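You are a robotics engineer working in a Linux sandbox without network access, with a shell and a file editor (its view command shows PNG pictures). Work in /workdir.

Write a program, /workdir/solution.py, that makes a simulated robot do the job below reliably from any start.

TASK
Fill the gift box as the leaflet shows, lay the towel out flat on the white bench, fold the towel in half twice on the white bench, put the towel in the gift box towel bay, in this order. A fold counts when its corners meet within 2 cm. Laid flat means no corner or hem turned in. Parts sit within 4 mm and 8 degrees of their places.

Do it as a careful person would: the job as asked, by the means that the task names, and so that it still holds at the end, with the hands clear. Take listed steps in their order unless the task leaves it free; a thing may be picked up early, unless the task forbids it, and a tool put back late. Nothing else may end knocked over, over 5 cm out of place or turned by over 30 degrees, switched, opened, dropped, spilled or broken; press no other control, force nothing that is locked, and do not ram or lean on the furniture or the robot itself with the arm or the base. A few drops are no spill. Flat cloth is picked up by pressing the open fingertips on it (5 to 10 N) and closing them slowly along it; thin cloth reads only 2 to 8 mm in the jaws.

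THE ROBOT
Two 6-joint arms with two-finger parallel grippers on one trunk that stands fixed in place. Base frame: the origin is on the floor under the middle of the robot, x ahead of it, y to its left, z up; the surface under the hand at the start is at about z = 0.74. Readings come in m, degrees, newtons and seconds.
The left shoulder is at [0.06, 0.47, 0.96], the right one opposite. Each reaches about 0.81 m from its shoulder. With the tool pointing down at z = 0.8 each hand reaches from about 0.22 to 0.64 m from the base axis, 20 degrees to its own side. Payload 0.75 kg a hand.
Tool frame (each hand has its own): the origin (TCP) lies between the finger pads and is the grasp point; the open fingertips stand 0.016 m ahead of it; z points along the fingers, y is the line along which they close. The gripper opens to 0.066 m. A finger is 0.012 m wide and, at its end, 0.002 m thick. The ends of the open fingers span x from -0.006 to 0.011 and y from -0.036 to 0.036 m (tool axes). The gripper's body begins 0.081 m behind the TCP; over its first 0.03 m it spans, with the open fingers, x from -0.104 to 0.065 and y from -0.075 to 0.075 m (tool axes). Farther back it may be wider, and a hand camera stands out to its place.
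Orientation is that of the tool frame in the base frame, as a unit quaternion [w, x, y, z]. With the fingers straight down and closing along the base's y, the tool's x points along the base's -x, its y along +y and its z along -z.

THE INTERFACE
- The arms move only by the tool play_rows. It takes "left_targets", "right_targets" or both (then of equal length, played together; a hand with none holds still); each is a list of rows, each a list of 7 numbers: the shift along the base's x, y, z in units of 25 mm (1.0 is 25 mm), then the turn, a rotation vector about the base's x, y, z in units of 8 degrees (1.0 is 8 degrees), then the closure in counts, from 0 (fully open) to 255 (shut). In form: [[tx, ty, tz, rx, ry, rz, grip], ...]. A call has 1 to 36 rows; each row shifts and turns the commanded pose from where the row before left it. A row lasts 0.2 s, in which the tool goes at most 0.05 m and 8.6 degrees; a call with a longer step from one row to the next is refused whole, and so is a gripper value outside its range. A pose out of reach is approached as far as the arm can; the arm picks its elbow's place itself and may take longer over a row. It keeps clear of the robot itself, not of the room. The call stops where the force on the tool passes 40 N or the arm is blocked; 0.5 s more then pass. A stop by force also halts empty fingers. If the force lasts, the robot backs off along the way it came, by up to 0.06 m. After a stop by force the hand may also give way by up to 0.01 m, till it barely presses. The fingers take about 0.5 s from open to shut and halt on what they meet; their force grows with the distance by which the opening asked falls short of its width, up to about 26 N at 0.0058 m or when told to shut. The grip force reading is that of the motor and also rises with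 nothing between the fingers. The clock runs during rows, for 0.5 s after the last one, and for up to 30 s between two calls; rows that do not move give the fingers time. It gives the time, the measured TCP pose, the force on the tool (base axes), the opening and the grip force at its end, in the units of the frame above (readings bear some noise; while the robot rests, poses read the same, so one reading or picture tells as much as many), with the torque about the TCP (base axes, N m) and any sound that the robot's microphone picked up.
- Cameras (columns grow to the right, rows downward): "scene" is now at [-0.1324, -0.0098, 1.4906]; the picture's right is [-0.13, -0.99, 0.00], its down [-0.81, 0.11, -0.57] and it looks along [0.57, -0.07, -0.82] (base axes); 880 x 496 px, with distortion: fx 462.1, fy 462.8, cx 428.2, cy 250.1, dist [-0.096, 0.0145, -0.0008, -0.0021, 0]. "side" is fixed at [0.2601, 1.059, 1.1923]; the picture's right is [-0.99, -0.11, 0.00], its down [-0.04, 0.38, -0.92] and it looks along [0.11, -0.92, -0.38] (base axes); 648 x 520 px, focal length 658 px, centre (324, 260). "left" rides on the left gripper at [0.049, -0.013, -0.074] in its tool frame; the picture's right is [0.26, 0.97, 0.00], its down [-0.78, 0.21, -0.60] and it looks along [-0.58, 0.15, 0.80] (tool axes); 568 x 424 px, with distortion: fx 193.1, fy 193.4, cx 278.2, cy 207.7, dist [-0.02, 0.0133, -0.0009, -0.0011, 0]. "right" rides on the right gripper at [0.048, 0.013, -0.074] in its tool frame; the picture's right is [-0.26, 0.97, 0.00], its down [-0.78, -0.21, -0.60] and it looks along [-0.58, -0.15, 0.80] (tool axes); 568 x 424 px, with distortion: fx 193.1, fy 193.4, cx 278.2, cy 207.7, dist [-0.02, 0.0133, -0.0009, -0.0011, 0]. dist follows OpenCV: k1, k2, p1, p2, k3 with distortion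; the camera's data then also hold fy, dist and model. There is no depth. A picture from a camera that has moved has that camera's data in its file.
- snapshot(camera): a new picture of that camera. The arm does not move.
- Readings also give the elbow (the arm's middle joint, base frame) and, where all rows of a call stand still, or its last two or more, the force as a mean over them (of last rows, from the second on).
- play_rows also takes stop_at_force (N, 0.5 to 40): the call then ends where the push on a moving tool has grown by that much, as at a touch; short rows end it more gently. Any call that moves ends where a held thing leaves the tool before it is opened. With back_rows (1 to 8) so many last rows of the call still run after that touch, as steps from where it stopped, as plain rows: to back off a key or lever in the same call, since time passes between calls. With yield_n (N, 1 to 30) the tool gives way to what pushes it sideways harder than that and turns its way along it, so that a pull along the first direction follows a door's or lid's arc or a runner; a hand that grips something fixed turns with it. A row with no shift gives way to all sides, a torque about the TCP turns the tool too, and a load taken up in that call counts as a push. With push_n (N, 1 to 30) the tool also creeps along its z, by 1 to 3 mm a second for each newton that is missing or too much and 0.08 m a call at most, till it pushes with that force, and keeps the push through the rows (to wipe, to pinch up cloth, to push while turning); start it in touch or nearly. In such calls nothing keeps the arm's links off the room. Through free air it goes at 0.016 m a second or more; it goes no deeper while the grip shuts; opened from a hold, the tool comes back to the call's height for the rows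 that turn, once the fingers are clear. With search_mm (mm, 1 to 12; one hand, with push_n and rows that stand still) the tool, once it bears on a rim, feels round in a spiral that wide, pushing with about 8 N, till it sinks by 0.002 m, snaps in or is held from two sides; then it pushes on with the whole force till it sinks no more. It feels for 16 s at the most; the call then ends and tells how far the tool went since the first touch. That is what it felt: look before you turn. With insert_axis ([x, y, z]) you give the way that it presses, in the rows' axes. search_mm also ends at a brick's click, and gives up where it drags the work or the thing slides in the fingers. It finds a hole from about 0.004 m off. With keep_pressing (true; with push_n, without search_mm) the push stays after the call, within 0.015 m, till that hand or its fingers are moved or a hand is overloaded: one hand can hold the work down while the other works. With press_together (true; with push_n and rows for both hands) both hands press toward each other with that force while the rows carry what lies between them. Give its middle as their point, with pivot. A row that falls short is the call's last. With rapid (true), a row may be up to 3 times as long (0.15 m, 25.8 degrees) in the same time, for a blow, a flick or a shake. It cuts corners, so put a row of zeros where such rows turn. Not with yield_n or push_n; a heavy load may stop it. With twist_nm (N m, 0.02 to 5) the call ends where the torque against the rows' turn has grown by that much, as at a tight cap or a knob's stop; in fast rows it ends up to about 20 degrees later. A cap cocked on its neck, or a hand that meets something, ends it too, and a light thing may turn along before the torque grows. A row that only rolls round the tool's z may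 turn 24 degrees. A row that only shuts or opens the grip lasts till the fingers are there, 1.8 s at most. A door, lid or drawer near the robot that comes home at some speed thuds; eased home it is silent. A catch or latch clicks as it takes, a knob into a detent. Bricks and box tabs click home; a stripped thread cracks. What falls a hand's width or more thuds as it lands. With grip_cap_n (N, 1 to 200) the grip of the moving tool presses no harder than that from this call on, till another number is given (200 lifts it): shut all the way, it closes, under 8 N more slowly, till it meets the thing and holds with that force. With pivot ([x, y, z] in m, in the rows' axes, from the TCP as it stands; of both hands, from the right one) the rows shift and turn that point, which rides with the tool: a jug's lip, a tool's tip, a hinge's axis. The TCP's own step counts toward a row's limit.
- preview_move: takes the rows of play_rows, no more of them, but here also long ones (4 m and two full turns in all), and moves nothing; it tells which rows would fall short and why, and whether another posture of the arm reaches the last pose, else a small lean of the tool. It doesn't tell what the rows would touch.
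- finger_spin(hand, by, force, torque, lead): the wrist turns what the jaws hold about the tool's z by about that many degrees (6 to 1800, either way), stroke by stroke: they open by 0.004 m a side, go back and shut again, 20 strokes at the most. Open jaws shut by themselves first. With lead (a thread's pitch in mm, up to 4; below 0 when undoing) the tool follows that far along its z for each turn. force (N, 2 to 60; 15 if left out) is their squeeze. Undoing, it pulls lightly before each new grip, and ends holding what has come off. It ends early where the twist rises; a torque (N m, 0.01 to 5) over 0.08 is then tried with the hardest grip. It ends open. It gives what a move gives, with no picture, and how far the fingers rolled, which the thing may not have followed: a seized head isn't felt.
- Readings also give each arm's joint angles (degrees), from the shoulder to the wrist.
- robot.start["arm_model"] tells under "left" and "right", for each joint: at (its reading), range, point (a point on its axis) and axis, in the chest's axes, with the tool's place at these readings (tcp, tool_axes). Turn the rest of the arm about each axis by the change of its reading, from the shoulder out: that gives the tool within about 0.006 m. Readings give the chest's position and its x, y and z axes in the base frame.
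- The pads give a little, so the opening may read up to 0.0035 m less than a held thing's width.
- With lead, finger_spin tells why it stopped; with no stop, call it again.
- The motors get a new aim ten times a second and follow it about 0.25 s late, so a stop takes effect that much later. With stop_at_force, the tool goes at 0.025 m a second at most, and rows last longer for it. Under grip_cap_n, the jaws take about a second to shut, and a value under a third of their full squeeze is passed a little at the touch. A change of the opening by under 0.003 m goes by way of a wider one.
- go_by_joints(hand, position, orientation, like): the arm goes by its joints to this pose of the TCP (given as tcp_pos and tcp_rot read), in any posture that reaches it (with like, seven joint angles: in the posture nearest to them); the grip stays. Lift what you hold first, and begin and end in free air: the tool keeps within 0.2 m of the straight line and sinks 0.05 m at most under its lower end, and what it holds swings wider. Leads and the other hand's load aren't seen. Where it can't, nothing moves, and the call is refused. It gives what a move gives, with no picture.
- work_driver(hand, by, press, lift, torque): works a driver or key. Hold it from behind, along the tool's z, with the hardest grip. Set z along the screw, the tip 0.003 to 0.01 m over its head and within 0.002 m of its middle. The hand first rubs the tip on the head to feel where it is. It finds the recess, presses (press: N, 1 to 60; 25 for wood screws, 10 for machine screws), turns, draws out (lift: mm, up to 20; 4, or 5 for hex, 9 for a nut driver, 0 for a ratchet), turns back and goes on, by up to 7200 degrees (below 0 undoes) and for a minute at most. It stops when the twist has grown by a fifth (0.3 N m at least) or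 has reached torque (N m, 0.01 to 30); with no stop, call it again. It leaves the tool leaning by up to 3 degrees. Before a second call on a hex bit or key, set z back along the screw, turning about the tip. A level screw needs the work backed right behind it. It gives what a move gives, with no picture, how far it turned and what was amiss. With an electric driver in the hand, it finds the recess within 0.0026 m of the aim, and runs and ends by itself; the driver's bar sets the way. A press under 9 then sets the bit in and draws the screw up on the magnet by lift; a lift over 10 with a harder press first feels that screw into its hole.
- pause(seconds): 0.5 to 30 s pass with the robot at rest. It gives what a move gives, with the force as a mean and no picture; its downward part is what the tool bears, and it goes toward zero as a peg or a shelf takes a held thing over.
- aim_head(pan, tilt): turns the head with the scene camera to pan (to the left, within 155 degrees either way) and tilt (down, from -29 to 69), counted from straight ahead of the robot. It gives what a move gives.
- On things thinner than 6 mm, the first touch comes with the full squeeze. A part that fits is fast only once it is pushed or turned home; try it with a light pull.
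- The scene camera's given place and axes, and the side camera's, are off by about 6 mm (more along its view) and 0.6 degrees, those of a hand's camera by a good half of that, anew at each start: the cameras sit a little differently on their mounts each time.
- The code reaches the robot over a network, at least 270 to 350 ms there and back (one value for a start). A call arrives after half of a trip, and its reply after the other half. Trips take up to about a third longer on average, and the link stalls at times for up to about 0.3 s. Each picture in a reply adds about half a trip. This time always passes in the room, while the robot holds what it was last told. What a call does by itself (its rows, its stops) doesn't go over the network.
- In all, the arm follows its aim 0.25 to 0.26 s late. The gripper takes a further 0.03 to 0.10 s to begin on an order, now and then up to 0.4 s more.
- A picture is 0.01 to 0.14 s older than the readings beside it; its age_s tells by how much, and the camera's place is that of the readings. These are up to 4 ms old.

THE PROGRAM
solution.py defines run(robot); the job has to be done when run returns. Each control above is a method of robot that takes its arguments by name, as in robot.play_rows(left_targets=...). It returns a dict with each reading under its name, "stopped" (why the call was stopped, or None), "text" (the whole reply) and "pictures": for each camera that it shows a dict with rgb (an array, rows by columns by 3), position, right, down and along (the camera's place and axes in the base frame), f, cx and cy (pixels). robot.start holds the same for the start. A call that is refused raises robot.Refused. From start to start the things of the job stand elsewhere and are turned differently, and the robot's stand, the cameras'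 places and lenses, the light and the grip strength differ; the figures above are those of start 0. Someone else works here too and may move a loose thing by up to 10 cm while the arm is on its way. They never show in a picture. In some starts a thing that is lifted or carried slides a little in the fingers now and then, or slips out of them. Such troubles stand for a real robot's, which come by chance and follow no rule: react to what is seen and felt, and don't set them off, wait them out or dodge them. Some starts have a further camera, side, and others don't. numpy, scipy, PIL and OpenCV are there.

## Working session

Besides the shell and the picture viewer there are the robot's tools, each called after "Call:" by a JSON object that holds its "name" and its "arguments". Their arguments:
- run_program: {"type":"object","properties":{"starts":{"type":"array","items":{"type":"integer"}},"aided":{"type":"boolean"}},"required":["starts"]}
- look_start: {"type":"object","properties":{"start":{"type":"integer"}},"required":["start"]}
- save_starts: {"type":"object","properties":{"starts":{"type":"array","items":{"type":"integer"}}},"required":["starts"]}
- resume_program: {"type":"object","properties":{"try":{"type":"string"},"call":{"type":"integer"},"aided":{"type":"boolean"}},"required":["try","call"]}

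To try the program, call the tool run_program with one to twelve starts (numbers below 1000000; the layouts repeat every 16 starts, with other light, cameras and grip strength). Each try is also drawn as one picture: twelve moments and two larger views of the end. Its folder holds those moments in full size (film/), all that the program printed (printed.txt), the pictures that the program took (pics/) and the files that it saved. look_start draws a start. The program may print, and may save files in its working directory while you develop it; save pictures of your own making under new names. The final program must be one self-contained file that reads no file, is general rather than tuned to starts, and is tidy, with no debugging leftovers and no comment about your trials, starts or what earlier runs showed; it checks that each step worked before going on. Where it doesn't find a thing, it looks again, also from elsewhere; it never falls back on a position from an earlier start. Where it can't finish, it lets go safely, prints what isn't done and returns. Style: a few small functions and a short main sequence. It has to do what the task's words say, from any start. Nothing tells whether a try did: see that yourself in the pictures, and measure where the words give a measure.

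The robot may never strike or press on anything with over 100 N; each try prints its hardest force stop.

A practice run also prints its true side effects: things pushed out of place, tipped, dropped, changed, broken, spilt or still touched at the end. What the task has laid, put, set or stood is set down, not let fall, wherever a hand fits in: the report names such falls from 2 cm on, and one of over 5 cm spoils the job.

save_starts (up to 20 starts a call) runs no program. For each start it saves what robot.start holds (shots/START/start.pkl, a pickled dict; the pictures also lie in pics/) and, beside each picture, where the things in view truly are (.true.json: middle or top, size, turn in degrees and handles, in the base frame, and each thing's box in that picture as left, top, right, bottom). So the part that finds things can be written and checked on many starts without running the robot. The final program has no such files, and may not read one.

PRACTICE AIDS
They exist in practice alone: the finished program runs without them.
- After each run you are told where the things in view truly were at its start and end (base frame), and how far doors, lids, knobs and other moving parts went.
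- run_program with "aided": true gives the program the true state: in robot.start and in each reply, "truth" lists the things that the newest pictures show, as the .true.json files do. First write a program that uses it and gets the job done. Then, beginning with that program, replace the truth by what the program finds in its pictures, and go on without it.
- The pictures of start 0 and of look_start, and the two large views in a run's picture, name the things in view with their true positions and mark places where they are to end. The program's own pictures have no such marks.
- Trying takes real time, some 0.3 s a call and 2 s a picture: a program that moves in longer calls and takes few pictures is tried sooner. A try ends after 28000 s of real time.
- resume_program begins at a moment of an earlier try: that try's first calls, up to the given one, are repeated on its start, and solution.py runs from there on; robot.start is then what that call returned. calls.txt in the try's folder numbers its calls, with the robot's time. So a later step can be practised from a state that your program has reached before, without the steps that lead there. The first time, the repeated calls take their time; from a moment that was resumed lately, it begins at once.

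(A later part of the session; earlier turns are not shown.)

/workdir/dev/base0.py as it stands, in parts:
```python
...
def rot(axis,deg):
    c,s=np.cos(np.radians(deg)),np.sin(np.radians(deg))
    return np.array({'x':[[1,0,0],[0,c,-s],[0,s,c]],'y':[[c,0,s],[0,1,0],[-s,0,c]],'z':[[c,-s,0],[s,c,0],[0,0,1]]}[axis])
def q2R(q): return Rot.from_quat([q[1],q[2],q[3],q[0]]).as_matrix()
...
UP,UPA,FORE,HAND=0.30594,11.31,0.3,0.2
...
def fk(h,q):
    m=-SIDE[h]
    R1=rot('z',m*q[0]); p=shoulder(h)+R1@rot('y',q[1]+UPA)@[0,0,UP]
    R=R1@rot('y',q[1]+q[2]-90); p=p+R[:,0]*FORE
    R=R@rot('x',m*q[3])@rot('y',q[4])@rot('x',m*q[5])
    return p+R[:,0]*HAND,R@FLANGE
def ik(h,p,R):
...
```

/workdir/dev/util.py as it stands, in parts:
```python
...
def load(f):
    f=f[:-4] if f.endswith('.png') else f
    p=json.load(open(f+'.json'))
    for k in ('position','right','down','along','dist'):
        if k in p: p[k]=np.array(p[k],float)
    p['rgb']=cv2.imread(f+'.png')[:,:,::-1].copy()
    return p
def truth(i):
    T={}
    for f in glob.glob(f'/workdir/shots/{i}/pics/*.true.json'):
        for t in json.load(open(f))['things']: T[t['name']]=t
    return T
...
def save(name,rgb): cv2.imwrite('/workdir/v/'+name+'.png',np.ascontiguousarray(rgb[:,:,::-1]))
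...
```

View /workdir/v/a.png

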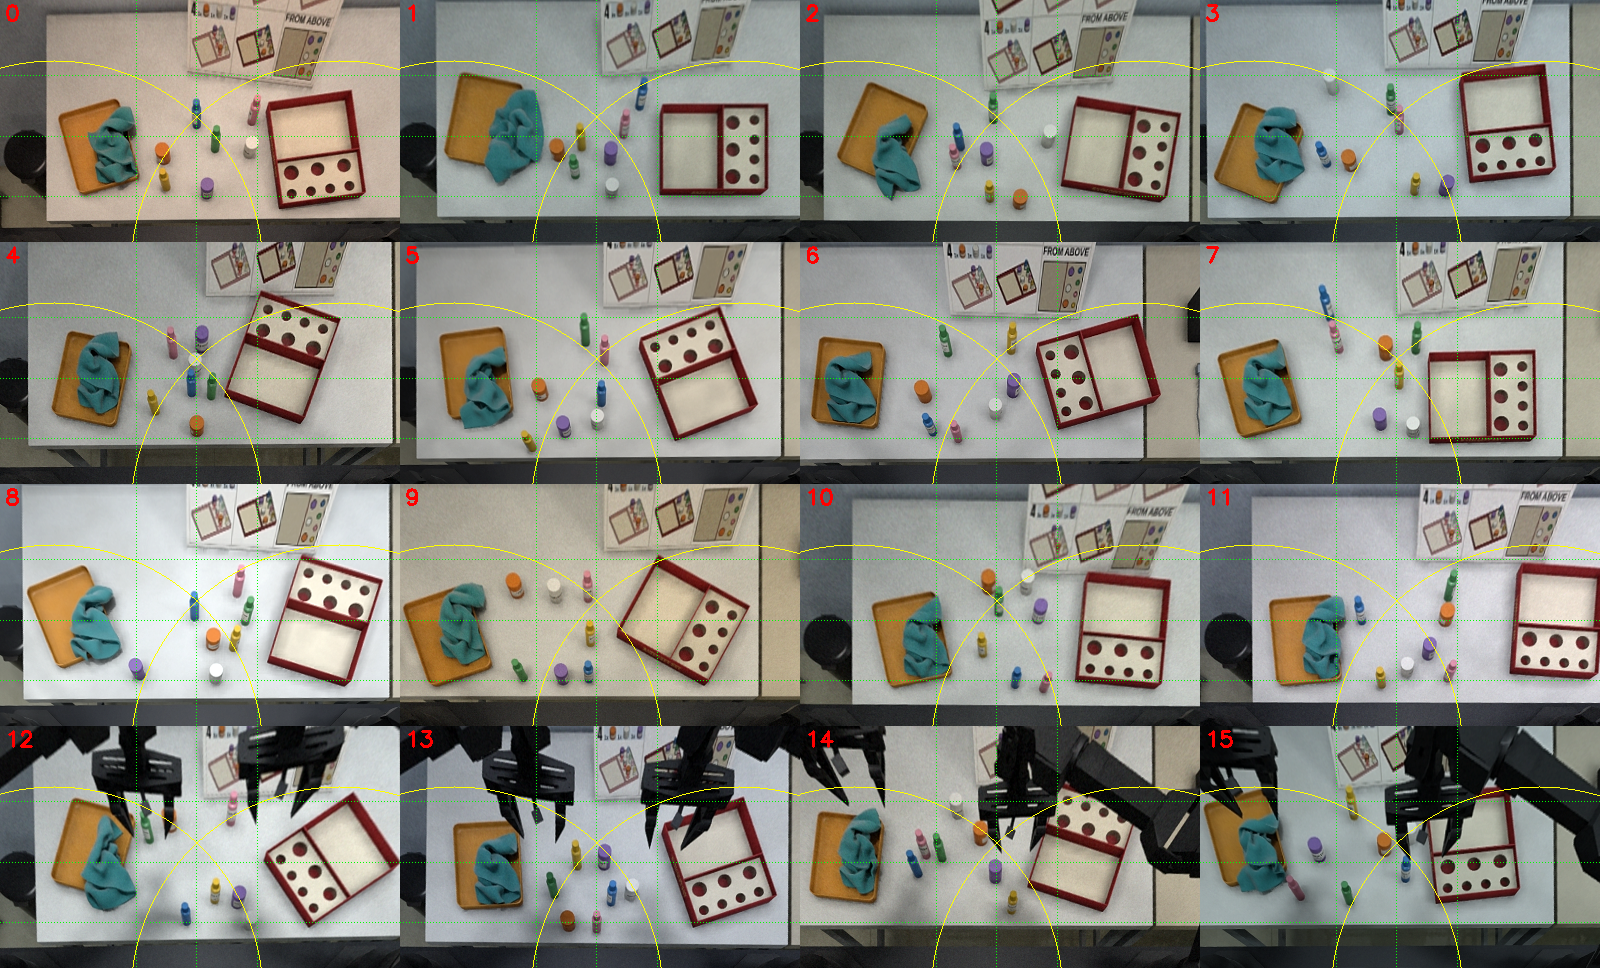

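```bash
cd /workdir; cat > dev/fit_err.py <<'EOF'
import sys; sys.path.insert(0,'dev')
from base0 import *
from scipy.optimize import least_squares
np.set_printoptions(precision=2,suppress=True,linewidth=170)
D=pickle.load(open('dev/handerr.pkl','rb'))
cam=np.array([0.048,0.013,-0.074])
def grav(q):
    def U(q):
        p,R=fk('right',q); w=p-R[:,2]*0.2; e=0.96+UP*np.cos(np.radians(q[1]+UPA))
        return 9.81*(0.8*(e+.96)/2+0.9*(e+w[2])/2+1.0*(w[2]+0.09*R[2,2]+0.01*R[2,0]))
    return np.array([(U(q+d)-U(q-d))/np.radians(0.2) for d in np.eye(6)*0.1])
for mode in (0,1):
  for st in (0,5,6):
    d=[x for x in D if x[0]==st]; Q=[ik('right',x[1],x[2]) for x in d]; Gv=[grav(q) for q in Q]
    def res(x):
        o=[]
        for e,q,g in zip(d,Q,Gv):
            p,R=fk('right',q+x[:6]-mode*g*x[15:21]); pc=p+R@(cam+x[6:9]/1000); Rc=R@Rot.from_rotvec(np.radians(x[9:12])).as_matrix()
            B=rot('z',x[14]); c=np.array([0.48,-0.33,0])
            pt=c+B@(e[3]+e[4]@cam-c)+[x[12]/1000,x[13]/1000,0]
            o.append(np.r_[(pc-pt)*1000,3*np.degrees(Rot.from_matrix(Rc@(B@e[4]).T).as_rotvec())])
        return np.r_[np.ravel(o),0.3*x[:6]/2,0.3*x[6:9]/2,0.3*x[9:12]/0.3,x[12:15],0.3*x[15:21]/0.5]
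    r=least_squares(res,np.zeros(21))
    print(mode,st,'dq',r.x[:6],'cam',r.x[6:12],'box',r.x[12:15],'sag',r.x[15:],'rms',r.fun[:-21].reshape(-1,6).std(0)/[1,1,1,3,3,3])
EOF
python3 dev/fit_err.py
```

```text
0 0 dq [ 0.82 -0.15  0.1  -2.13  0.09  2.39] cam [ 2.62  0.73 -3.44  0.04 -0.1   0.05] box [-0.56 -0.25  0.47] sag [0. 0. 0. 0. 0. 0.] rms [0.3  0.37 0.32 0.04 0.05 0.1 ]
0 5 dq [-0.55 -0.38  0.29  1.31 -0.33 -0.86] cam [ 2.59 -1.92 -0.15  0.05 -0.05  0.03] box [-0.26 -0.07 -0.08] sag [0. 0. 0. 0. 0. 0.] rms [0.3  0.23 0.16 0.05 0.08 0.06]
0 6 dq [-1.25  0.31 -0.61  1.96  1.52  0.34] cam [ 0.05  4.06  1.3   0.31  0.12 -0.07] box [-1.14 -0.29 -0.64] sag [0. 0. 0. 0. 0. 0.] rms [0.3  0.49 0.43 0.09 0.06 0.04]
1 0 dq [ 0.82 -0.11  0.5  -2.1   0.05  2.4 ] cam [ 2.67  0.73 -3.53  0.06 -0.07  0.05] box [-0.52 -0.24  0.46] sag [ 0.   -0.   -0.11 -0.69 -0.22 -0.02] rms [0.22 0.31 0.33 0.06 0.06 0.07]
1 5 dq [-0.56 -0.19  0.43  1.34 -0.4  -0.86] cam [ 2.52 -1.89 -0.66  0.07 -0.03  0.03] box [-0.1  -0.02 -0.09] sag [-0.   -0.01 -0.04 -0.42 -0.32 -0.01] rms [0.3  0.23 0.14 0.04 0.07 0.04]
1 6 dq [-1.27  0.65 -0.02  2.    1.46  0.36] cam [-0.04  4.16  0.83  0.34  0.15 -0.07] box [-0.78 -0.16 -0.71] sag [-0.   -0.03 -0.17 -0.87 -0.21  0.01] rms [0.25 0.44 0.41 0.08 0.05 0.04]
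```

```bash
mkdir -p /workdir/src; cd /workdir; cat > src/10_geometry.py <<'EOF'
# ---------------------------------------------------------------- geometry of the arms

SIDE = {"left": 1.0, "right": -1.0}
UPPER_ARM, UPPER_ARM_BEND, FOREARM, WRIST_TO_TCP = 0.30594, 11.31, 0.3, 0.2
JOINT_RANGE = np.array([[-170, 170], [-95, 67.5], [14, 168], [-160, 160], [-98, 120], [-168, 168]])
FLANGE = np.array([[0, 0, 1.0], [0, 1, 0], [-1, 0, 0]])
UP = np.array([0, 0, 1.0])


def rot(axis, degrees):
    c, s = math.cos(math.radians(degrees)), math.sin(math.radians(degrees))
    if axis == "x":
        return np.array([[1, 0, 0], [0, c, -s], [0, s, c]])
    if axis == "y":
        return np.array([[c, 0, s], [0, 1, 0], [-s, 0, c]])
    return np.array([[c, -s, 0], [s, c, 0], [0, 0, 1]])


def turned(rotvec_degrees):
    return cv2.Rodrigues(np.radians(np.asarray(rotvec_degrees, float)))[0]


def turn_between(a, b):
    """The rotation vector, in degrees and base axes, that takes orientation a to b."""
    return np.degrees(Rotation.from_matrix(b @ a.T).as_rotvec())


def unit(v):
    return v / np.maximum(np.linalg.norm(v, axis=-1, keepdims=True), 1e-12)


def length(v):
    return float(np.linalg.norm(v))


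def bearing(v):
    return math.degrees(math.atan2(v[1], v[0]))


def wrap(degrees, period=360):
    return (degrees + period / 2) % period - period / 2


def at(xy, z):
    return np.array([xy[0], xy[1], z], float)


def tool(heading, lean=0.0, roll=0.0):
    """Fingers down, leaning toward `heading`; with no roll they close level and across it."""
    return rot("z", heading) @ rot("y", -lean) @ np.diag([-1.0, 1, -1]) @ rot("z", roll)


def shoulder(hand):
    return np.array([0.06, 0.47 * SIDE[hand], 0.96])


def forward(hand, q):
    """The tool's position and orientation at the six joint angles q."""
    mirror = -SIDE[hand]
    waist = rot("z", mirror * q[0])
    elbow = shoulder(hand) + UPPER_ARM * (waist @ rot("y", q[1] + UPPER_ARM_BEND))[:, 2]
    forearm = waist @ rot("y", q[1] + q[2] - 90)
    flange = forearm @ rot("x", mirror * q[3]) @ rot("y", q[4]) @ rot("x", mirror * q[5])
    return elbow + FOREARM * forearm[:, 0] + WRIST_TO_TCP * flange[:, 0], flange @ FLANGE


def inverse(hand, position, orientation):
    """The joint angles for a tool pose; a pose too far away gives the stretched arm."""
    mirror = -SIDE[hand]
    wrist = position - WRIST_TO_TCP * orientation[:, 2] - shoulder(hand)
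    span = min(length(wrist), UPPER_ARM + FOREARM - 1e-6)
    at_shoulder = math.acos((UPPER_ARM ** 2 + span ** 2 - FOREARM ** 2) / (2 * UPPER_ARM * span))
    at_elbow = math.acos((UPPER_ARM ** 2 + FOREARM ** 2 - span ** 2) / (2 * UPPER_ARM * FOREARM))
    lift = math.degrees(math.atan2(length(wrist[:2]), wrist[2]) - at_shoulder) - UPPER_ARM_BEND
    elbow = 180 - math.degrees(at_elbow) + UPPER_ARM_BEND
    w = (rot("z", bearing(wrist)) @ rot("y", lift + elbow - 90)).T @ orientation @ FLANGE.T
    twist, roll = bearing((-w[2, 0], w[1, 0])), bearing((w[0, 2], w[0, 1]))
    bend = math.degrees(math.acos(max(-1.0, min(1.0, w[0, 0]))))
    if abs(twist) > 120:
        twist, bend, roll = wrap(twist + 180), -bend, wrap(roll + 180)
    return np.array([mirror * bearing(wrist), lift, elbow, mirror * twist, bend, mirror * roll])


def joint_margin(hand, position, orientation):
    """Degrees left to the nearest joint limit; below zero, the pose is out of reach."""
    q = inverse(hand, position, orientation)
    return min((q - JOINT_RANGE[:, 0]).min(), (JOINT_RANGE[:, 1] - q).min())


EOF
cat > src/20_view.py <<'EOF'
# ---------------------------------------------------------------- pictures

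class View:
    """A picture with its camera; `axes` holds the picture's right, down and viewing direction as columns."""

    def __init__(self, picture):
        self.rgb = np.asarray(picture["rgb"])
        self.eye = np.array(picture["position"], float)
        self.axes = np.array([picture["right"], picture["down"], picture["along"]], float).T
        self.given = (self.eye, self.axes)
        self.lens = np.array([[picture["f"], 0, picture["cx"]],
                              [0, picture.get("fy", picture["f"]), picture["cy"]], [0, 0, 1.0]])
        self.dist = np.array(picture.get("dist", np.zeros(5)), float)

    def project(self, points):
        c = (np.asarray(points, float) - self.eye) @ self.axes
        depth = np.maximum(c[..., 2], 1e-3)
        x, y = c[..., 0] / depth, c[..., 1] / depth
        k1, k2, p1, p2, _ = self.dist
        r2 = np.minimum(x * x + y * y, 4.0)
        gain = 1 + k1 * r2 + k2 * r2 * r2
        u = x * gain + 2 * p1 * x * y + p2 * (r2 + 2 * x * x)
        v = y * gain + p1 * (r2 + 2 * y * y) + 2 * p2 * x * y
        return np.stack([self.lens[0, 0] * u + self.lens[0, 2], self.lens[1, 1] * v + self.lens[1, 2]], -1)

    def rays(self, pixels):
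        flat = cv2.undistortPoints(np.asarray(pixels, float).reshape(-1, 1, 2), self.lens, self.dist)[:, 0]
        return unit(np.c_[flat, np.ones(len(flat))] @ self.axes.T).reshape(np.shape(pixels)[:-1] + (3,))

    def on_level(self, pixels, z):
        rays = self.rays(pixels)
        return self.eye + rays * ((z - self.eye[2]) / np.minimum(rays[..., 2:], -1e-3))

    def sample(self, image, pixels, outside=0.0):
        """The image's values at these pixels, interpolated."""
        flat = np.clip(np.asarray(pixels, np.float32).reshape(-1, 2), -9, 9999)
        grid = np.pad(flat, ((0, -len(flat) % 1024), (0, 0))).reshape(-1, 1024, 2)
        values = cv2.remap(image.astype(np.float32, copy=False), grid, None, cv2.INTER_LINEAR,
                           borderValue=(outside,) * 4)
        return values.reshape((-1,) + image.shape[2:])[:len(flat)].reshape(np.shape(pixels)[:-1] + image.shape[2:])

    def covered_by(self, *bodies):
        """The mask of what the convex hulls of these point sets hide."""
        mask = np.zeros(self.rgb.shape[:2], np.uint8)
        for points in bodies:
            ahead = points[(points - self.eye) @ self.axes[:, 2] > 0.01]
            if len(ahead) > 2:
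                hull = cv2.convexHull(np.clip(self.project(ahead), -3000, 3000).round().astype(np.int32))
                cv2.fillConvexPoly(mask, hull, 1)
        return mask > 0

    @functools.cached_property
    def colours(self):
        """The smoothed picture, balanced so that the lit bench is 1 in each channel."""
        smooth = cv2.GaussianBlur(self.rgb.astype(np.float32), (0, 0), 0.7)
        pixels = smooth[::3, ::3].reshape(-1, 3)
        plain = pixels[pixels.min(1) > 0.68 * pixels.max(1)]
        level = plain.min(1)
        white = np.median(plain[level >= np.percentile(level, 80)], axis=0) if len(plain) else smooth.max((0, 1))
        return smooth / np.maximum(white, 1).astype(np.float32)

    @functools.cached_property
    def hsv(self):
        return cv2.cvtColor(cv2.GaussianBlur(self.colours, (0, 0), 0.6), cv2.COLOR_RGB2HSV)

    def likeness(self, colour):
        """From 0 to 1, how much each pixel has the colour (hue, hue tolerance, least saturation)."""
        hue, tolerance, saturation = colour
        h, s, v = np.moveaxis(self.hsv, -1, 0)
        return (np.clip(2 - 2 * np.abs(wrap(h - hue)) / (1.33 * tolerance), 0, 1)
                * np.clip(2.5 * s / saturation - 2, 0, 1) * np.clip((s * v - 0.04) / 0.03, 0, 1))

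    @functools.cached_property
    def robot_mask(self):
        """The robot's own black parts."""
        dark = (self.hsv[..., 2] < 0.36) & (self.hsv[..., 1] * self.hsv[..., 2] < 0.06)
        return grown(opened(dark, 3), 2)


def disc(radius):
    return cv2.getStructuringElement(cv2.MORPH_ELLIPSE, (2 * radius + 1,) * 2)


def grown(mask, radius):
    return cv2.dilate(mask.astype(np.uint8), disc(radius)) > 0


def opened(mask, radius):
    return cv2.morphologyEx(mask.astype(np.uint8), cv2.MORPH_OPEN, disc(radius)) > 0


def closed(mask, radius):
    return cv2.morphologyEx(mask.astype(np.uint8), cv2.MORPH_CLOSE, disc(radius)) > 0


def blobs(mask, least=1):
    """The mask's connected parts, the largest first."""
    count, labels, stats, _ = cv2.connectedComponentsWithStats(mask.astype(np.uint8))
    order = sorted(range(1, count), key=lambda k: -stats[k, cv2.CC_STAT_AREA])
    return [labels == k for k in order[:12] if stats[k, cv2.CC_STAT_AREA] >= least]


def pixels_of(mask):
    return np.argwhere(mask)[:, ::-1].astype(float)


def image_normals(view, points, tangents, outward):
    """Where outline points fall in the picture, and the outline's outward normals there."""
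    pixels = view.project(points)
    normals = unit((view.project(points + 1e-4 * tangents) - pixels)[..., ::-1] * [-1, 1])
    sign = np.sign(((view.project(points + 1e-4 * outward) - pixels) * normals).sum(-1, keepdims=True))
    return pixels, normals * sign


def find_edges(view, image, outline, reach, hidden, least):
    """Looks across a model outline for edges: in a grey image brighter outside, in a colour image of any kind.

    Returns the edge pixels, their normals and which of them are trustworthy."""
    pixels, normals = image_normals(view, *outline)
    steps = np.arange(-reach - 1.5, reach + 1.6, 0.5)
    profile = view.sample(image, pixels[:, None] + steps[:, None] * normals[:, None], np.nan)
    rise = profile[:, 4:] - profile[:, :-4]
    rise = np.nan_to_num(np.linalg.norm(rise, axis=2) if rise.ndim == 3 else rise)
    steps, rows = steps[2:-2], np.arange(len(pixels))
    peak = 1 + np.argmax((rise * np.exp(-0.5 * (steps / reach) ** 2))[:, 1:-1], 1)
    before, best, after = rise[rows, peak - 1], rise[rows, peak], rise[rows, peak + 1]
    shift = np.clip(0.5 * (before - after) / np.minimum(before - 2 * best + after, -1e-6), -1, 1)
    edges = pixels + (steps[peak] + 0.5 * shift)[:, None] * normals
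    good = (best > least) & np.isfinite(profile.reshape(len(pixels), -1)).all(1)
    return edges, normals, good & (view.sample(hidden, edges, 1.0) + view.sample(hidden, pixels, 1.0) == 0)


def fit_outline(view, image, outline_at, spread, reaches, hidden, least):
    """Fits the parameters of outline_at(x, x0) to the edges; `spread` is their prior about zero.

    The outline is laid out at x0 and carried along to x. Returns x, the share of the visible outline
    that lies on an edge, and the edges found (index, pixel, normal)."""
    x, spread = np.zeros(len(spread)), np.asarray(spread, float)
    for reach in reaches:
        start = x.copy()
        edges, normals, good = find_edges(view, image, outline_at(x, start), reach, hidden, least)

        def misses(y):
            return ((view.project(outline_at(y, start)[0][good]) - edges[good]) * normals[good]).sum(1)

        for _ in range(3):
            miss = misses(x)
            slopes = np.stack([(misses(x + step) - miss) / 0.01 for step in 0.01 * np.diag(spread)], 1)
            weight = 1 / (1 + (4 * miss / reach) ** 2)
            x = x - spread * np.linalg.solve((slopes.T * weight) @ slopes + np.eye(len(x)),
                                             slopes.T @ (weight * miss) + x / spread)
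    on_edge = np.flatnonzero(good)[np.abs(misses(x)) < 1.0]
    points = outline_at(x, start)[0]
    visible = np.count_nonzero(view.sample(hidden, view.project(points), 1.0) == 0)
    return x, len(on_edge) / max(visible, 12), (points[on_edge], edges[on_edge], normals[on_edge])


EOF
cat > src/00_head.py <<'EOF'
"""Fills the gift box, lays the towel flat, folds it twice and puts it in the box's towel bay."""
import functools
import itertools
import math
from dataclasses import dataclass

import cv2
import numpy as np
from scipy.optimize import least_squares
from scipy.spatial.transform import Rotation

EOF
cat > dev/lib.py <<'EOF'
import glob, sys, types, json, pickle
sys.path.insert(0,'/workdir/dev')
import util
from util import load, truth, save, grid
_src=''.join(open(f).read() for f in sorted(glob.glob('/workdir/src/*.py')))
open('/workdir/dev/built.py','w').write(_src)
from built import *
np.set_printoptions(precision=3,suppress=True,linewidth=170)
NAMES={'blue':'shampoo bottle','green':'body wash bottle','pink':'lotion bottle','yellow':'bath oil bottle','purple':'bath salt jar','white':'hand cream jar','orange':'candle tin'}
def scene_pic(i): return load(sorted(glob.glob(f'/workdir/runs/003_start{i}/pics/*scene.png'))[1])
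EOF
python3 -c "
import sys; sys.path.insert(0,'dev')
from lib import *
S={}
for i in range(12):
    v=View(scene_pic(i)); T=truth(i)
    for n,t in T.items():
        if 'centre' not in t: continue
        c=np.array(t['centre']); r=0.022 if t.get('size',[1])[0]<0.1 else 0.1
        if n=='gift box': r=0.2
        m=v.covered_by(c+np.array(list(itertools.product([-r,r],[-r,r],[-0.02,0.04]))))
        h=v.hsv[m]; h=h[(h[:,1]>0.22)&(h[:,2]>0.12)]
        if len(h)<20: continue
        hist=np.bincount((h[:,0]//2).astype(int)%180,minlength=180); pk=2*np.argmax(np.convolve(np.r_[hist[-3:],hist,hist[:3]],np.ones(7),'valid'))
        h=h[np.abs(wrap(h[:,0]-pk))<14]
        S.setdefault(n,[]).append([(pk+np.median(wrap(h[:,0]-pk))),wrap(h[:,0]-pk).std(),np.median(h[:,1]),np.median(h[:,2])])
for n,a in S.items(): a=np.array(a); print(n,a[:,0].round(0),'sd',a[:,1].mean().round(1),'s',a[:,2].min().round(2),a[:,2].max().round(2),'v',a[:,3].min().round(2),a[:,3].max().round(2))
# finger tips
ims=[]
for h in ('right','left'):
    A=np.array([load(f'shots/{i}/pics/000_{h}.png')['rgb'] for i in range(16)]); print(h,A.shape,[load(f'shots/{i}/pics/000_{h}.png')['f'] for i in range(16)])
"

```

```text
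gift box [ 2.  2.  3. -1.  0.  1. -1.  1.  1.  3.  1. -1.] sd 4.6 s 0.53 0.66 v 0.45 0.53
shampoo bottle [212. 212. 213. 211. 213. 212. 212. 212. 213. 213. 213. 212.] sd 1.3 s 0.48 0.63 v 0.63 0.75
body wash bottle [125. 134. 131. 134. 135. 130. 131. 129. 130. 124. 132. 133.] sd 2.8 s 0.32 0.41 v 0.51 0.66
lotion bottle [346. 342. 343. 341. 334. 342. 343. 342. 344. 345. 342. 341.] sd 2.4 s 0.3 0.33 v 0.7 0.87
bath oil bottle [45. 46. 45. 45. 48. 47. 45. 46. 45. 45. 46. 45.] sd 1.2 s 0.51 0.68 v 0.69 0.85
bath salt jar [264. 261. 262. 261. 256. 260. 263. 261. 262. 263. 260. 261.] sd 1.8 s 0.36 0.42 v 0.83 0.94
candle tin [26. 26. 25. 26. 27. 27. 26. 26. 25. 27. 27. 26.] sd 1.5 s 0.66 0.73 v 0.91 1.07
towel [185. 186. 186. 186. 190. 187. 186. 186. 187. 185. 186. 187.] sd 2.2 s 0.48 0.57 v 0.58 0.66
towel tray [ 32.  34.  33. 190.  34. 186. 186.  34. 186.  33.] sd 2.0 s 0.54 0.72 v 0.58 0.94
hand cream jar [213.] sd 1.1 s 0.6 0.6 v 0.84 0.84
right (16, 424, 568, 3) [193.1, 193.1, 193.1, 193.1, 193.1, 193.1, 193.1, 193.1, 193.1, 193.1, 193.1, 193.1, 193.1, 193.1, 193.1, 193.1]
left (16, 424, 568, 3) [193.1, 193.1, 193.1, 193.1, 193.1, 193.1, 193.1, 193.1, 193.1, 193.1, 193.1, 193.1, 193.1, 193.1, 193.1, 193.1]
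```

```bash
cd /workdir; rm -f v/a.png; python3 -c "
import sys; sys.path.insert(0,'dev')
from lib import *
from base0 import q2R
for h in ('right','left'):
  A=[]
  for i in range(16):
    s=pickle.load(open(f'shots/{i}/start.pkl','rb')); v=View(s['pictures'][h]); R=q2R(s[h+'_tcp_rot'])
    A.append(np.r_[(v.eye-s[h+'_tcp_pos'])@R*1000,(R.T@v.axes).T.ravel()])
  print(np.mean(A,0),'\n',np.std(A,0))
L=pickle.load(open('runs/004_start0/log.pkl','rb')); e=[e for e in L if 'pics' in e][4]
v=View(e['pics'][0]); R=q2R(e['rep']['right_tcp_rot']); p=np.array(e['rep']['right_tcp_pos'])
v.eye=v.eye+R@[0.00262,0.00073,-0.00344]
im=cv2.resize((255*(v.rgb/255.)**0.55).astype(np.uint8)[130:270,140:450],None,fx=5,fy=5,interpolation=cv2.INTER_CUBIC)
for x in (-0.006,0,0.006,0.011):
  for y in (-0.033,0.033,-0.036,0.036):
    for z in (0.016,0):
      u=(v.project(p+R@[x,y,z])-[140,130]+0.5)*5; cv2.circle(im,tuple(u.astype(int)),2,(255,0,0) if abs(y)<0.034 else (0,255,0),-1)
save('a',im)
"

```

```text
[ 48.583  13.061 -73.179  -0.256   0.967  -0.     -0.776  -0.206  -0.596  -0.576  -0.153   0.803] 
 [0.554 0.523 0.147 0.001 0.    0.001 0.001 0.001 0.001 0.001 0.001 0.001]
[ 48.505 -12.827 -74.631   0.256   0.967   0.     -0.776   0.206  -0.597  -0.577   0.152   0.803] 
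 [0.383 0.27  0.243 0.001 0.    0.001 0.001 0.001 0.001 0.001 0.001 0.001]
```

View /workdir/v/a.png

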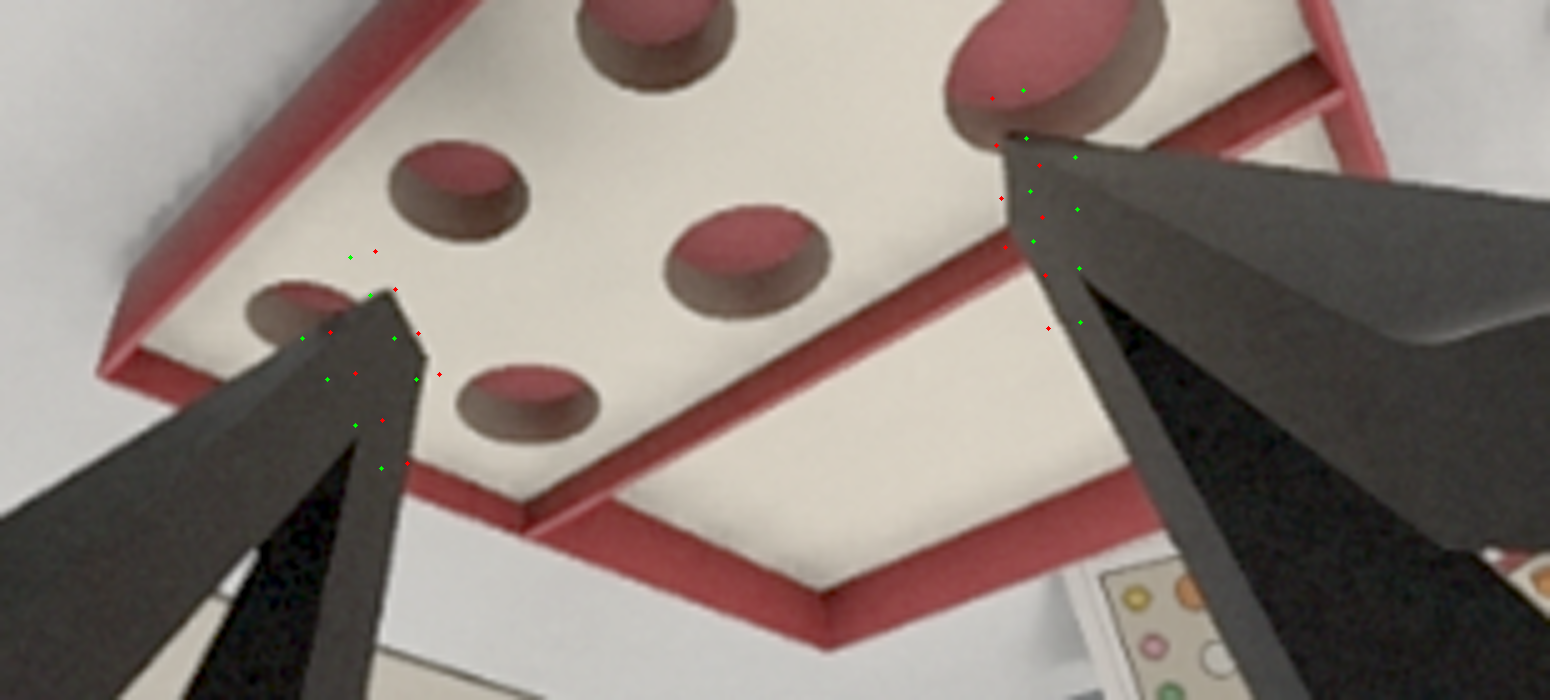

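```bash
cd /workdir; cat > dev/fit_fingers.py <<'EOF'
import sys; sys.path.insert(0,'dev')
from lib import *
from base0 import q2R
# params mm: tip far x, tip near x, tip z, inner edge x at z=-25, outer start y, outer end (x,y) at z=-12, inner y
G=np.array([-3,7,16,-10,35,14,47,33.])
def outline(G):
    X=[];T=[];N=[]
    for s in (1,-1):
        for a,b,n,k in (((G[0],G[7],G[2]),(G[3],G[7],-25),(-1,-1,0),12),((G[1],G[4],G[2]),(G[5],G[6],-12),(1,1,0),12),((G[0],G[7],G[2]),(G[1],G[7],G[2]),(0,-1,1),4)):
            a,b,n=[np.array(v)*[1,s,1] for v in (a,b,n)]; t=np.linspace(0.2,0.85,k)[:,None]
            X.append((a+(b-a)*t)/1000);T.append(np.tile(unit(b-a),(k,1)));N.append(np.tile(unit(n*1.),(k,1)))
    return np.vstack(X),np.vstack(T),np.vstack(N)
V=[]
known={0:[2.62,0.73,-3.44],5:[2.59,-1.92,-0.15],6:[0.05,4.06,1.3]}
for h in ('right','left'):
  for i in range(16):
    s=pickle.load(open(f'shots/{i}/start.pkl','rb')); v=View(s['pictures'][h]); R=q2R(s[h+'_tcp_rot'])
    v.eye=(v.eye-s[h+'_tcp_pos'])@R; v.axes=R.T@v.axes; V.append((h,i,v))
for it in range(4):
    F=[]
    for h,i,v in V:
        o=outline(G); img=np.sqrt(np.clip(v.colours.max(2),0,0.5)); 
        x,sc,_=fit_outline(v,img,lambda x,x0:(o[0]-x,o[1],o[2]),[0.003]*3,(14,10,6,3,2),np.zeros(img.shape),0.04)
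        e,n,g=find_edges(v,img,(o[0]-x,o[1],o[2]),2.5,np.zeros(img.shape),0.04); F.append((x,sc,e,n,g))
    def res(p):
        o=outline(p[:8])[0]; out=[]
        for j,((h,i,v),(x,sc,e,n,g)) in enumerate(zip(V,F)):
            x=p[8+3*j:11+3*j]; out.append((((v.project(o-x/1000)-e)*n).sum(1))[g]*(sc>0.5)); out.append(x/2*0.5)
        out.append([(p[7]-33)*20])
        return np.concatenate(out)
    r=least_squares(res,np.r_[G,np.ravel([f[0]*1000 for f in F])],loss='soft_l1',f_scale=0.5); G=r.x[:8]; print(G,np.round([f[1] for f in F],2),np.median(np.abs(r.fun)))
X=r.x[8:].reshape(-1,3); print(X.std(0),X[:16].mean(0),X[16:].mean(0),[(X[i].round(2),known[i]) for i in known])
EOF
python3 dev/fit_fingers.py
```

```text
[-0.6    9.884 14.19  -7.56  29.978 14.871 42.247 33.   ] [0.71 0.8  0.62 0.71 0.66 0.84 0.59 0.7  0.75 0.73 0.82 0.79 0.77 0.61 0.75 0.66 0.8  0.61 0.66 0.54 0.73 0.77 0.7  0.71 0.61 0.71 0.71 0.71 0.68 0.73 0.79 0.73] 0.3270421436093409
[-0.628  9.678 14.198 -7.508 31.321 14.906 43.128 32.999] [0.84 0.95 0.79 0.82 0.91 0.91 0.86 1.   0.91 0.71 0.86 0.98 0.64 0.84 0.8  0.89 0.93 0.91 0.79 0.91 0.95 0.96 0.8  0.91 0.89 0.91 1.   0.91 0.91 0.88 0.89 0.98] 0.32353424233057493
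[-0.628  9.75  14.263 -7.524 31.166 14.897 43.198 32.999] [0.84 0.96 0.88 0.84 0.95 0.91 0.84 0.96 0.98 0.84 0.88 0.96 0.79 0.86 0.88 0.86 0.93 0.89 0.84 0.91 0.91 0.95 0.77 0.88 0.88 0.93 0.96 0.89 0.96 0.86 0.89 0.96] 0.33087558159943886
[-0.624  9.747 14.265 -7.527 31.176 14.898 43.195 32.999] [0.86 0.91 0.86 0.82 0.95 0.89 0.84 0.89 0.98 0.8  0.86 0.96 0.77 0.86 0.88 0.84 0.93 0.89 0.86 0.93 0.93 0.95 0.77 0.89 0.89 0.93 0.96 0.93 0.96 0.88 0.89 0.96] 0.3308312962584592
[2.89  2.113 3.38 ] [ 0.461 -1.088 -0.159] [-0.086  1.303  0.233] [(array([ 4.1 , -0.45, -2.49]), [2.62, 0.73, -3.44]), (array([ 2.42, -2.35, -1.13]), [2.59, -1.92, -0.15]), (array([1.19, 2.16, 1.94]), [0.05, 4.06, 1.3])]
```

```bash
cd /workdir; cat > dev/fit_fingers.py <<'EOF'
import sys; sys.path.insert(0,'dev')
from lib import *
from base0 import q2R
# right hand: lines (a,b,outward); left mirrored in y
LN=[]
for s in (1,-1):
    for a,b,n in (((-2,33,16),(-9,33,-25),(-1,-1,0)),((7.5,35,16),(14,47,-12),(1,1,0)),((-2,33,16),(7.5,33,16),(0,-1,1))):
        LN.append([np.array(v,float)*[1,s,1] for v in (a,b,n)])
MOVE=[np.array(m,float) for m in ((1,0,0),(1,0,0),(0,0,1))*2]
def lines(G): return [(a+G[2*k]*MOVE[k],b+G[2*k+(k%3<2)]*MOVE[k],n) for k,(a,b,n) in enumerate(LN)]
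def outline(G,h):
    X=[];T=[];N=[]; m=np.array([1,-SIDE[h],1])
    for (a,b,n),k in zip(lines(G),(12,12,4)*2):
        a,b,n=a*m,b*m,n*m; t=np.linspace(0.2,0.85,k)[:,None]
        X.append((a+(b-a)*t)/1000);T.append(np.tile(unit(b-a),(k,1)));N.append(np.tile(unit(n*1.),(k,1)))
    return np.vstack(X),np.vstack(T),np.vstack(N)
V=[]; G=np.zeros(12)
known={0:[2.62,0.73,-3.44],5:[2.59,-1.92,-0.15],6:[0.05,4.06,1.3]}
for h in ('right','left'):
  for i in range(16):
    s=pickle.load(open(f'shots/{i}/start.pkl','rb')); v=View(s['pictures'][h]); R=q2R(s[h+'_tcp_rot'])
    v.eye=(v.eye-s[h+'_tcp_pos'])@R; v.axes=R.T@v.axes; V.append((h,i,v))
for it in range(5):
    F=[]
    for h,i,v in V:
        o=outline(G,h); img=np.sqrt(np.clip(v.colours.max(2),0,0.5)); 
        x,sc,_=fit_outline(v,img,lambda x,x0:(o[0]-x,o[1],o[2]),[0.003]*3,(14,10,6,3,2),np.zeros(img.shape),0.04)
        e,n,g=find_edges(v,img,(o[0]-x,o[1],o[2]),3,np.zeros(img.shape),0.04); F.append((x,sc,e,n,g))
    def res(p):
        O={h:outline(p[:12],h)[0] for h in SIDE}; out=[]
        for j,((h,i,v),(x,sc,e,n,g)) in enumerate(zip(V,F)):
            x=p[12+3*j:15+3*j]; out.append((((v.project(O[h]-x/1000)-e)*n).sum(1))[g]); out.append(x/2.5*0.3)
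            if h=='right' and i in known: out.append((x-known[i])/0.6*0.3)
        out.append(p[:12]*0.01)
        return np.concatenate(out)
    r=least_squares(res,np.r_[G,np.ravel([f[0]*1000 for f in F])],loss='soft_l1',f_scale=0.4); G=r.x[:12]; print(G,np.median(np.abs(r.fun)))
print(np.round([f[1] for f in F],2))
X=r.x[12:].reshape(-1,3); print(X.std(0),X[:16].mean(0),X[16:].mean(0),[(X[i].round(2),known[i]) for i in known])
for a,b,n in lines(G): print(a.round(1),b.round(1),n)
EOF
python3 dev/fit_fingers.py
```

```text
[ 0.533  3.849  0.102 -0.606  0.062  0.     0.939 -0.497  0.341 -0.46  -0.499  0.   ] 0.20976855142184225
[ 0.206  3.196  0.022 -0.66   0.32   0.     1.059 -0.353  0.309 -0.493 -0.75  -0.   ] 0.2078445768810299
[ 0.158  3.146  0.029 -0.647  0.4    0.     1.095 -0.32   0.332 -0.473 -0.771 -0.   ] 0.21087065432552468
[ 0.118  3.108  0.023 -0.655  0.458 -0.     1.117 -0.302  0.335 -0.471 -0.797 -0.   ] 0.20986352077264847
[ 0.162  3.157  0.034 -0.641  0.396  0.     1.09  -0.327  0.333 -0.469 -0.751 -0.   ] 0.21218896050988645
[0.95 0.98 0.95 1.   1.   1.   0.95 0.98 1.   0.96 0.95 1.   0.91 0.96 0.98 0.96 1.   1.   0.96 0.84 1.   1.   1.   1.   1.   0.93 0.96 0.88 1.   1.   1.   0.93]
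[2.958 1.981 3.384] [-0.137 -0.827  0.752] [-0.723  1.074  1.197] [(array([ 3.58, -0.22, -1.41]), [2.62, 0.73, -3.44]), (array([ 1.91, -2.08, -0.09]), [2.59, -1.92, -0.15]), (array([0.57, 2.33, 3.2 ]), [0.05, 4.06, 1.3])]
[-1.8 33.  16. ] [ -5.8  33.  -25. ] [-1. -1.  0.]
[ 7.5 35.  16. ] [ 13.4  47.  -12. ] [1. 1. 0.]
[-2.  33.  16.4] [ 7.5 33.  16.4] [ 0. -1.  1.]
[ -0.9 -33.   16. ] [ -9.3 -33.  -25. ] [-1.  1.  0.]
[  7.8 -35.   16. ] [ 13.5 -47.  -12. ] [ 1. -1.  0.]
[ -2.  -33.   15.2] [  7.5 -33.   15.2] [0. 1. 1.]
```

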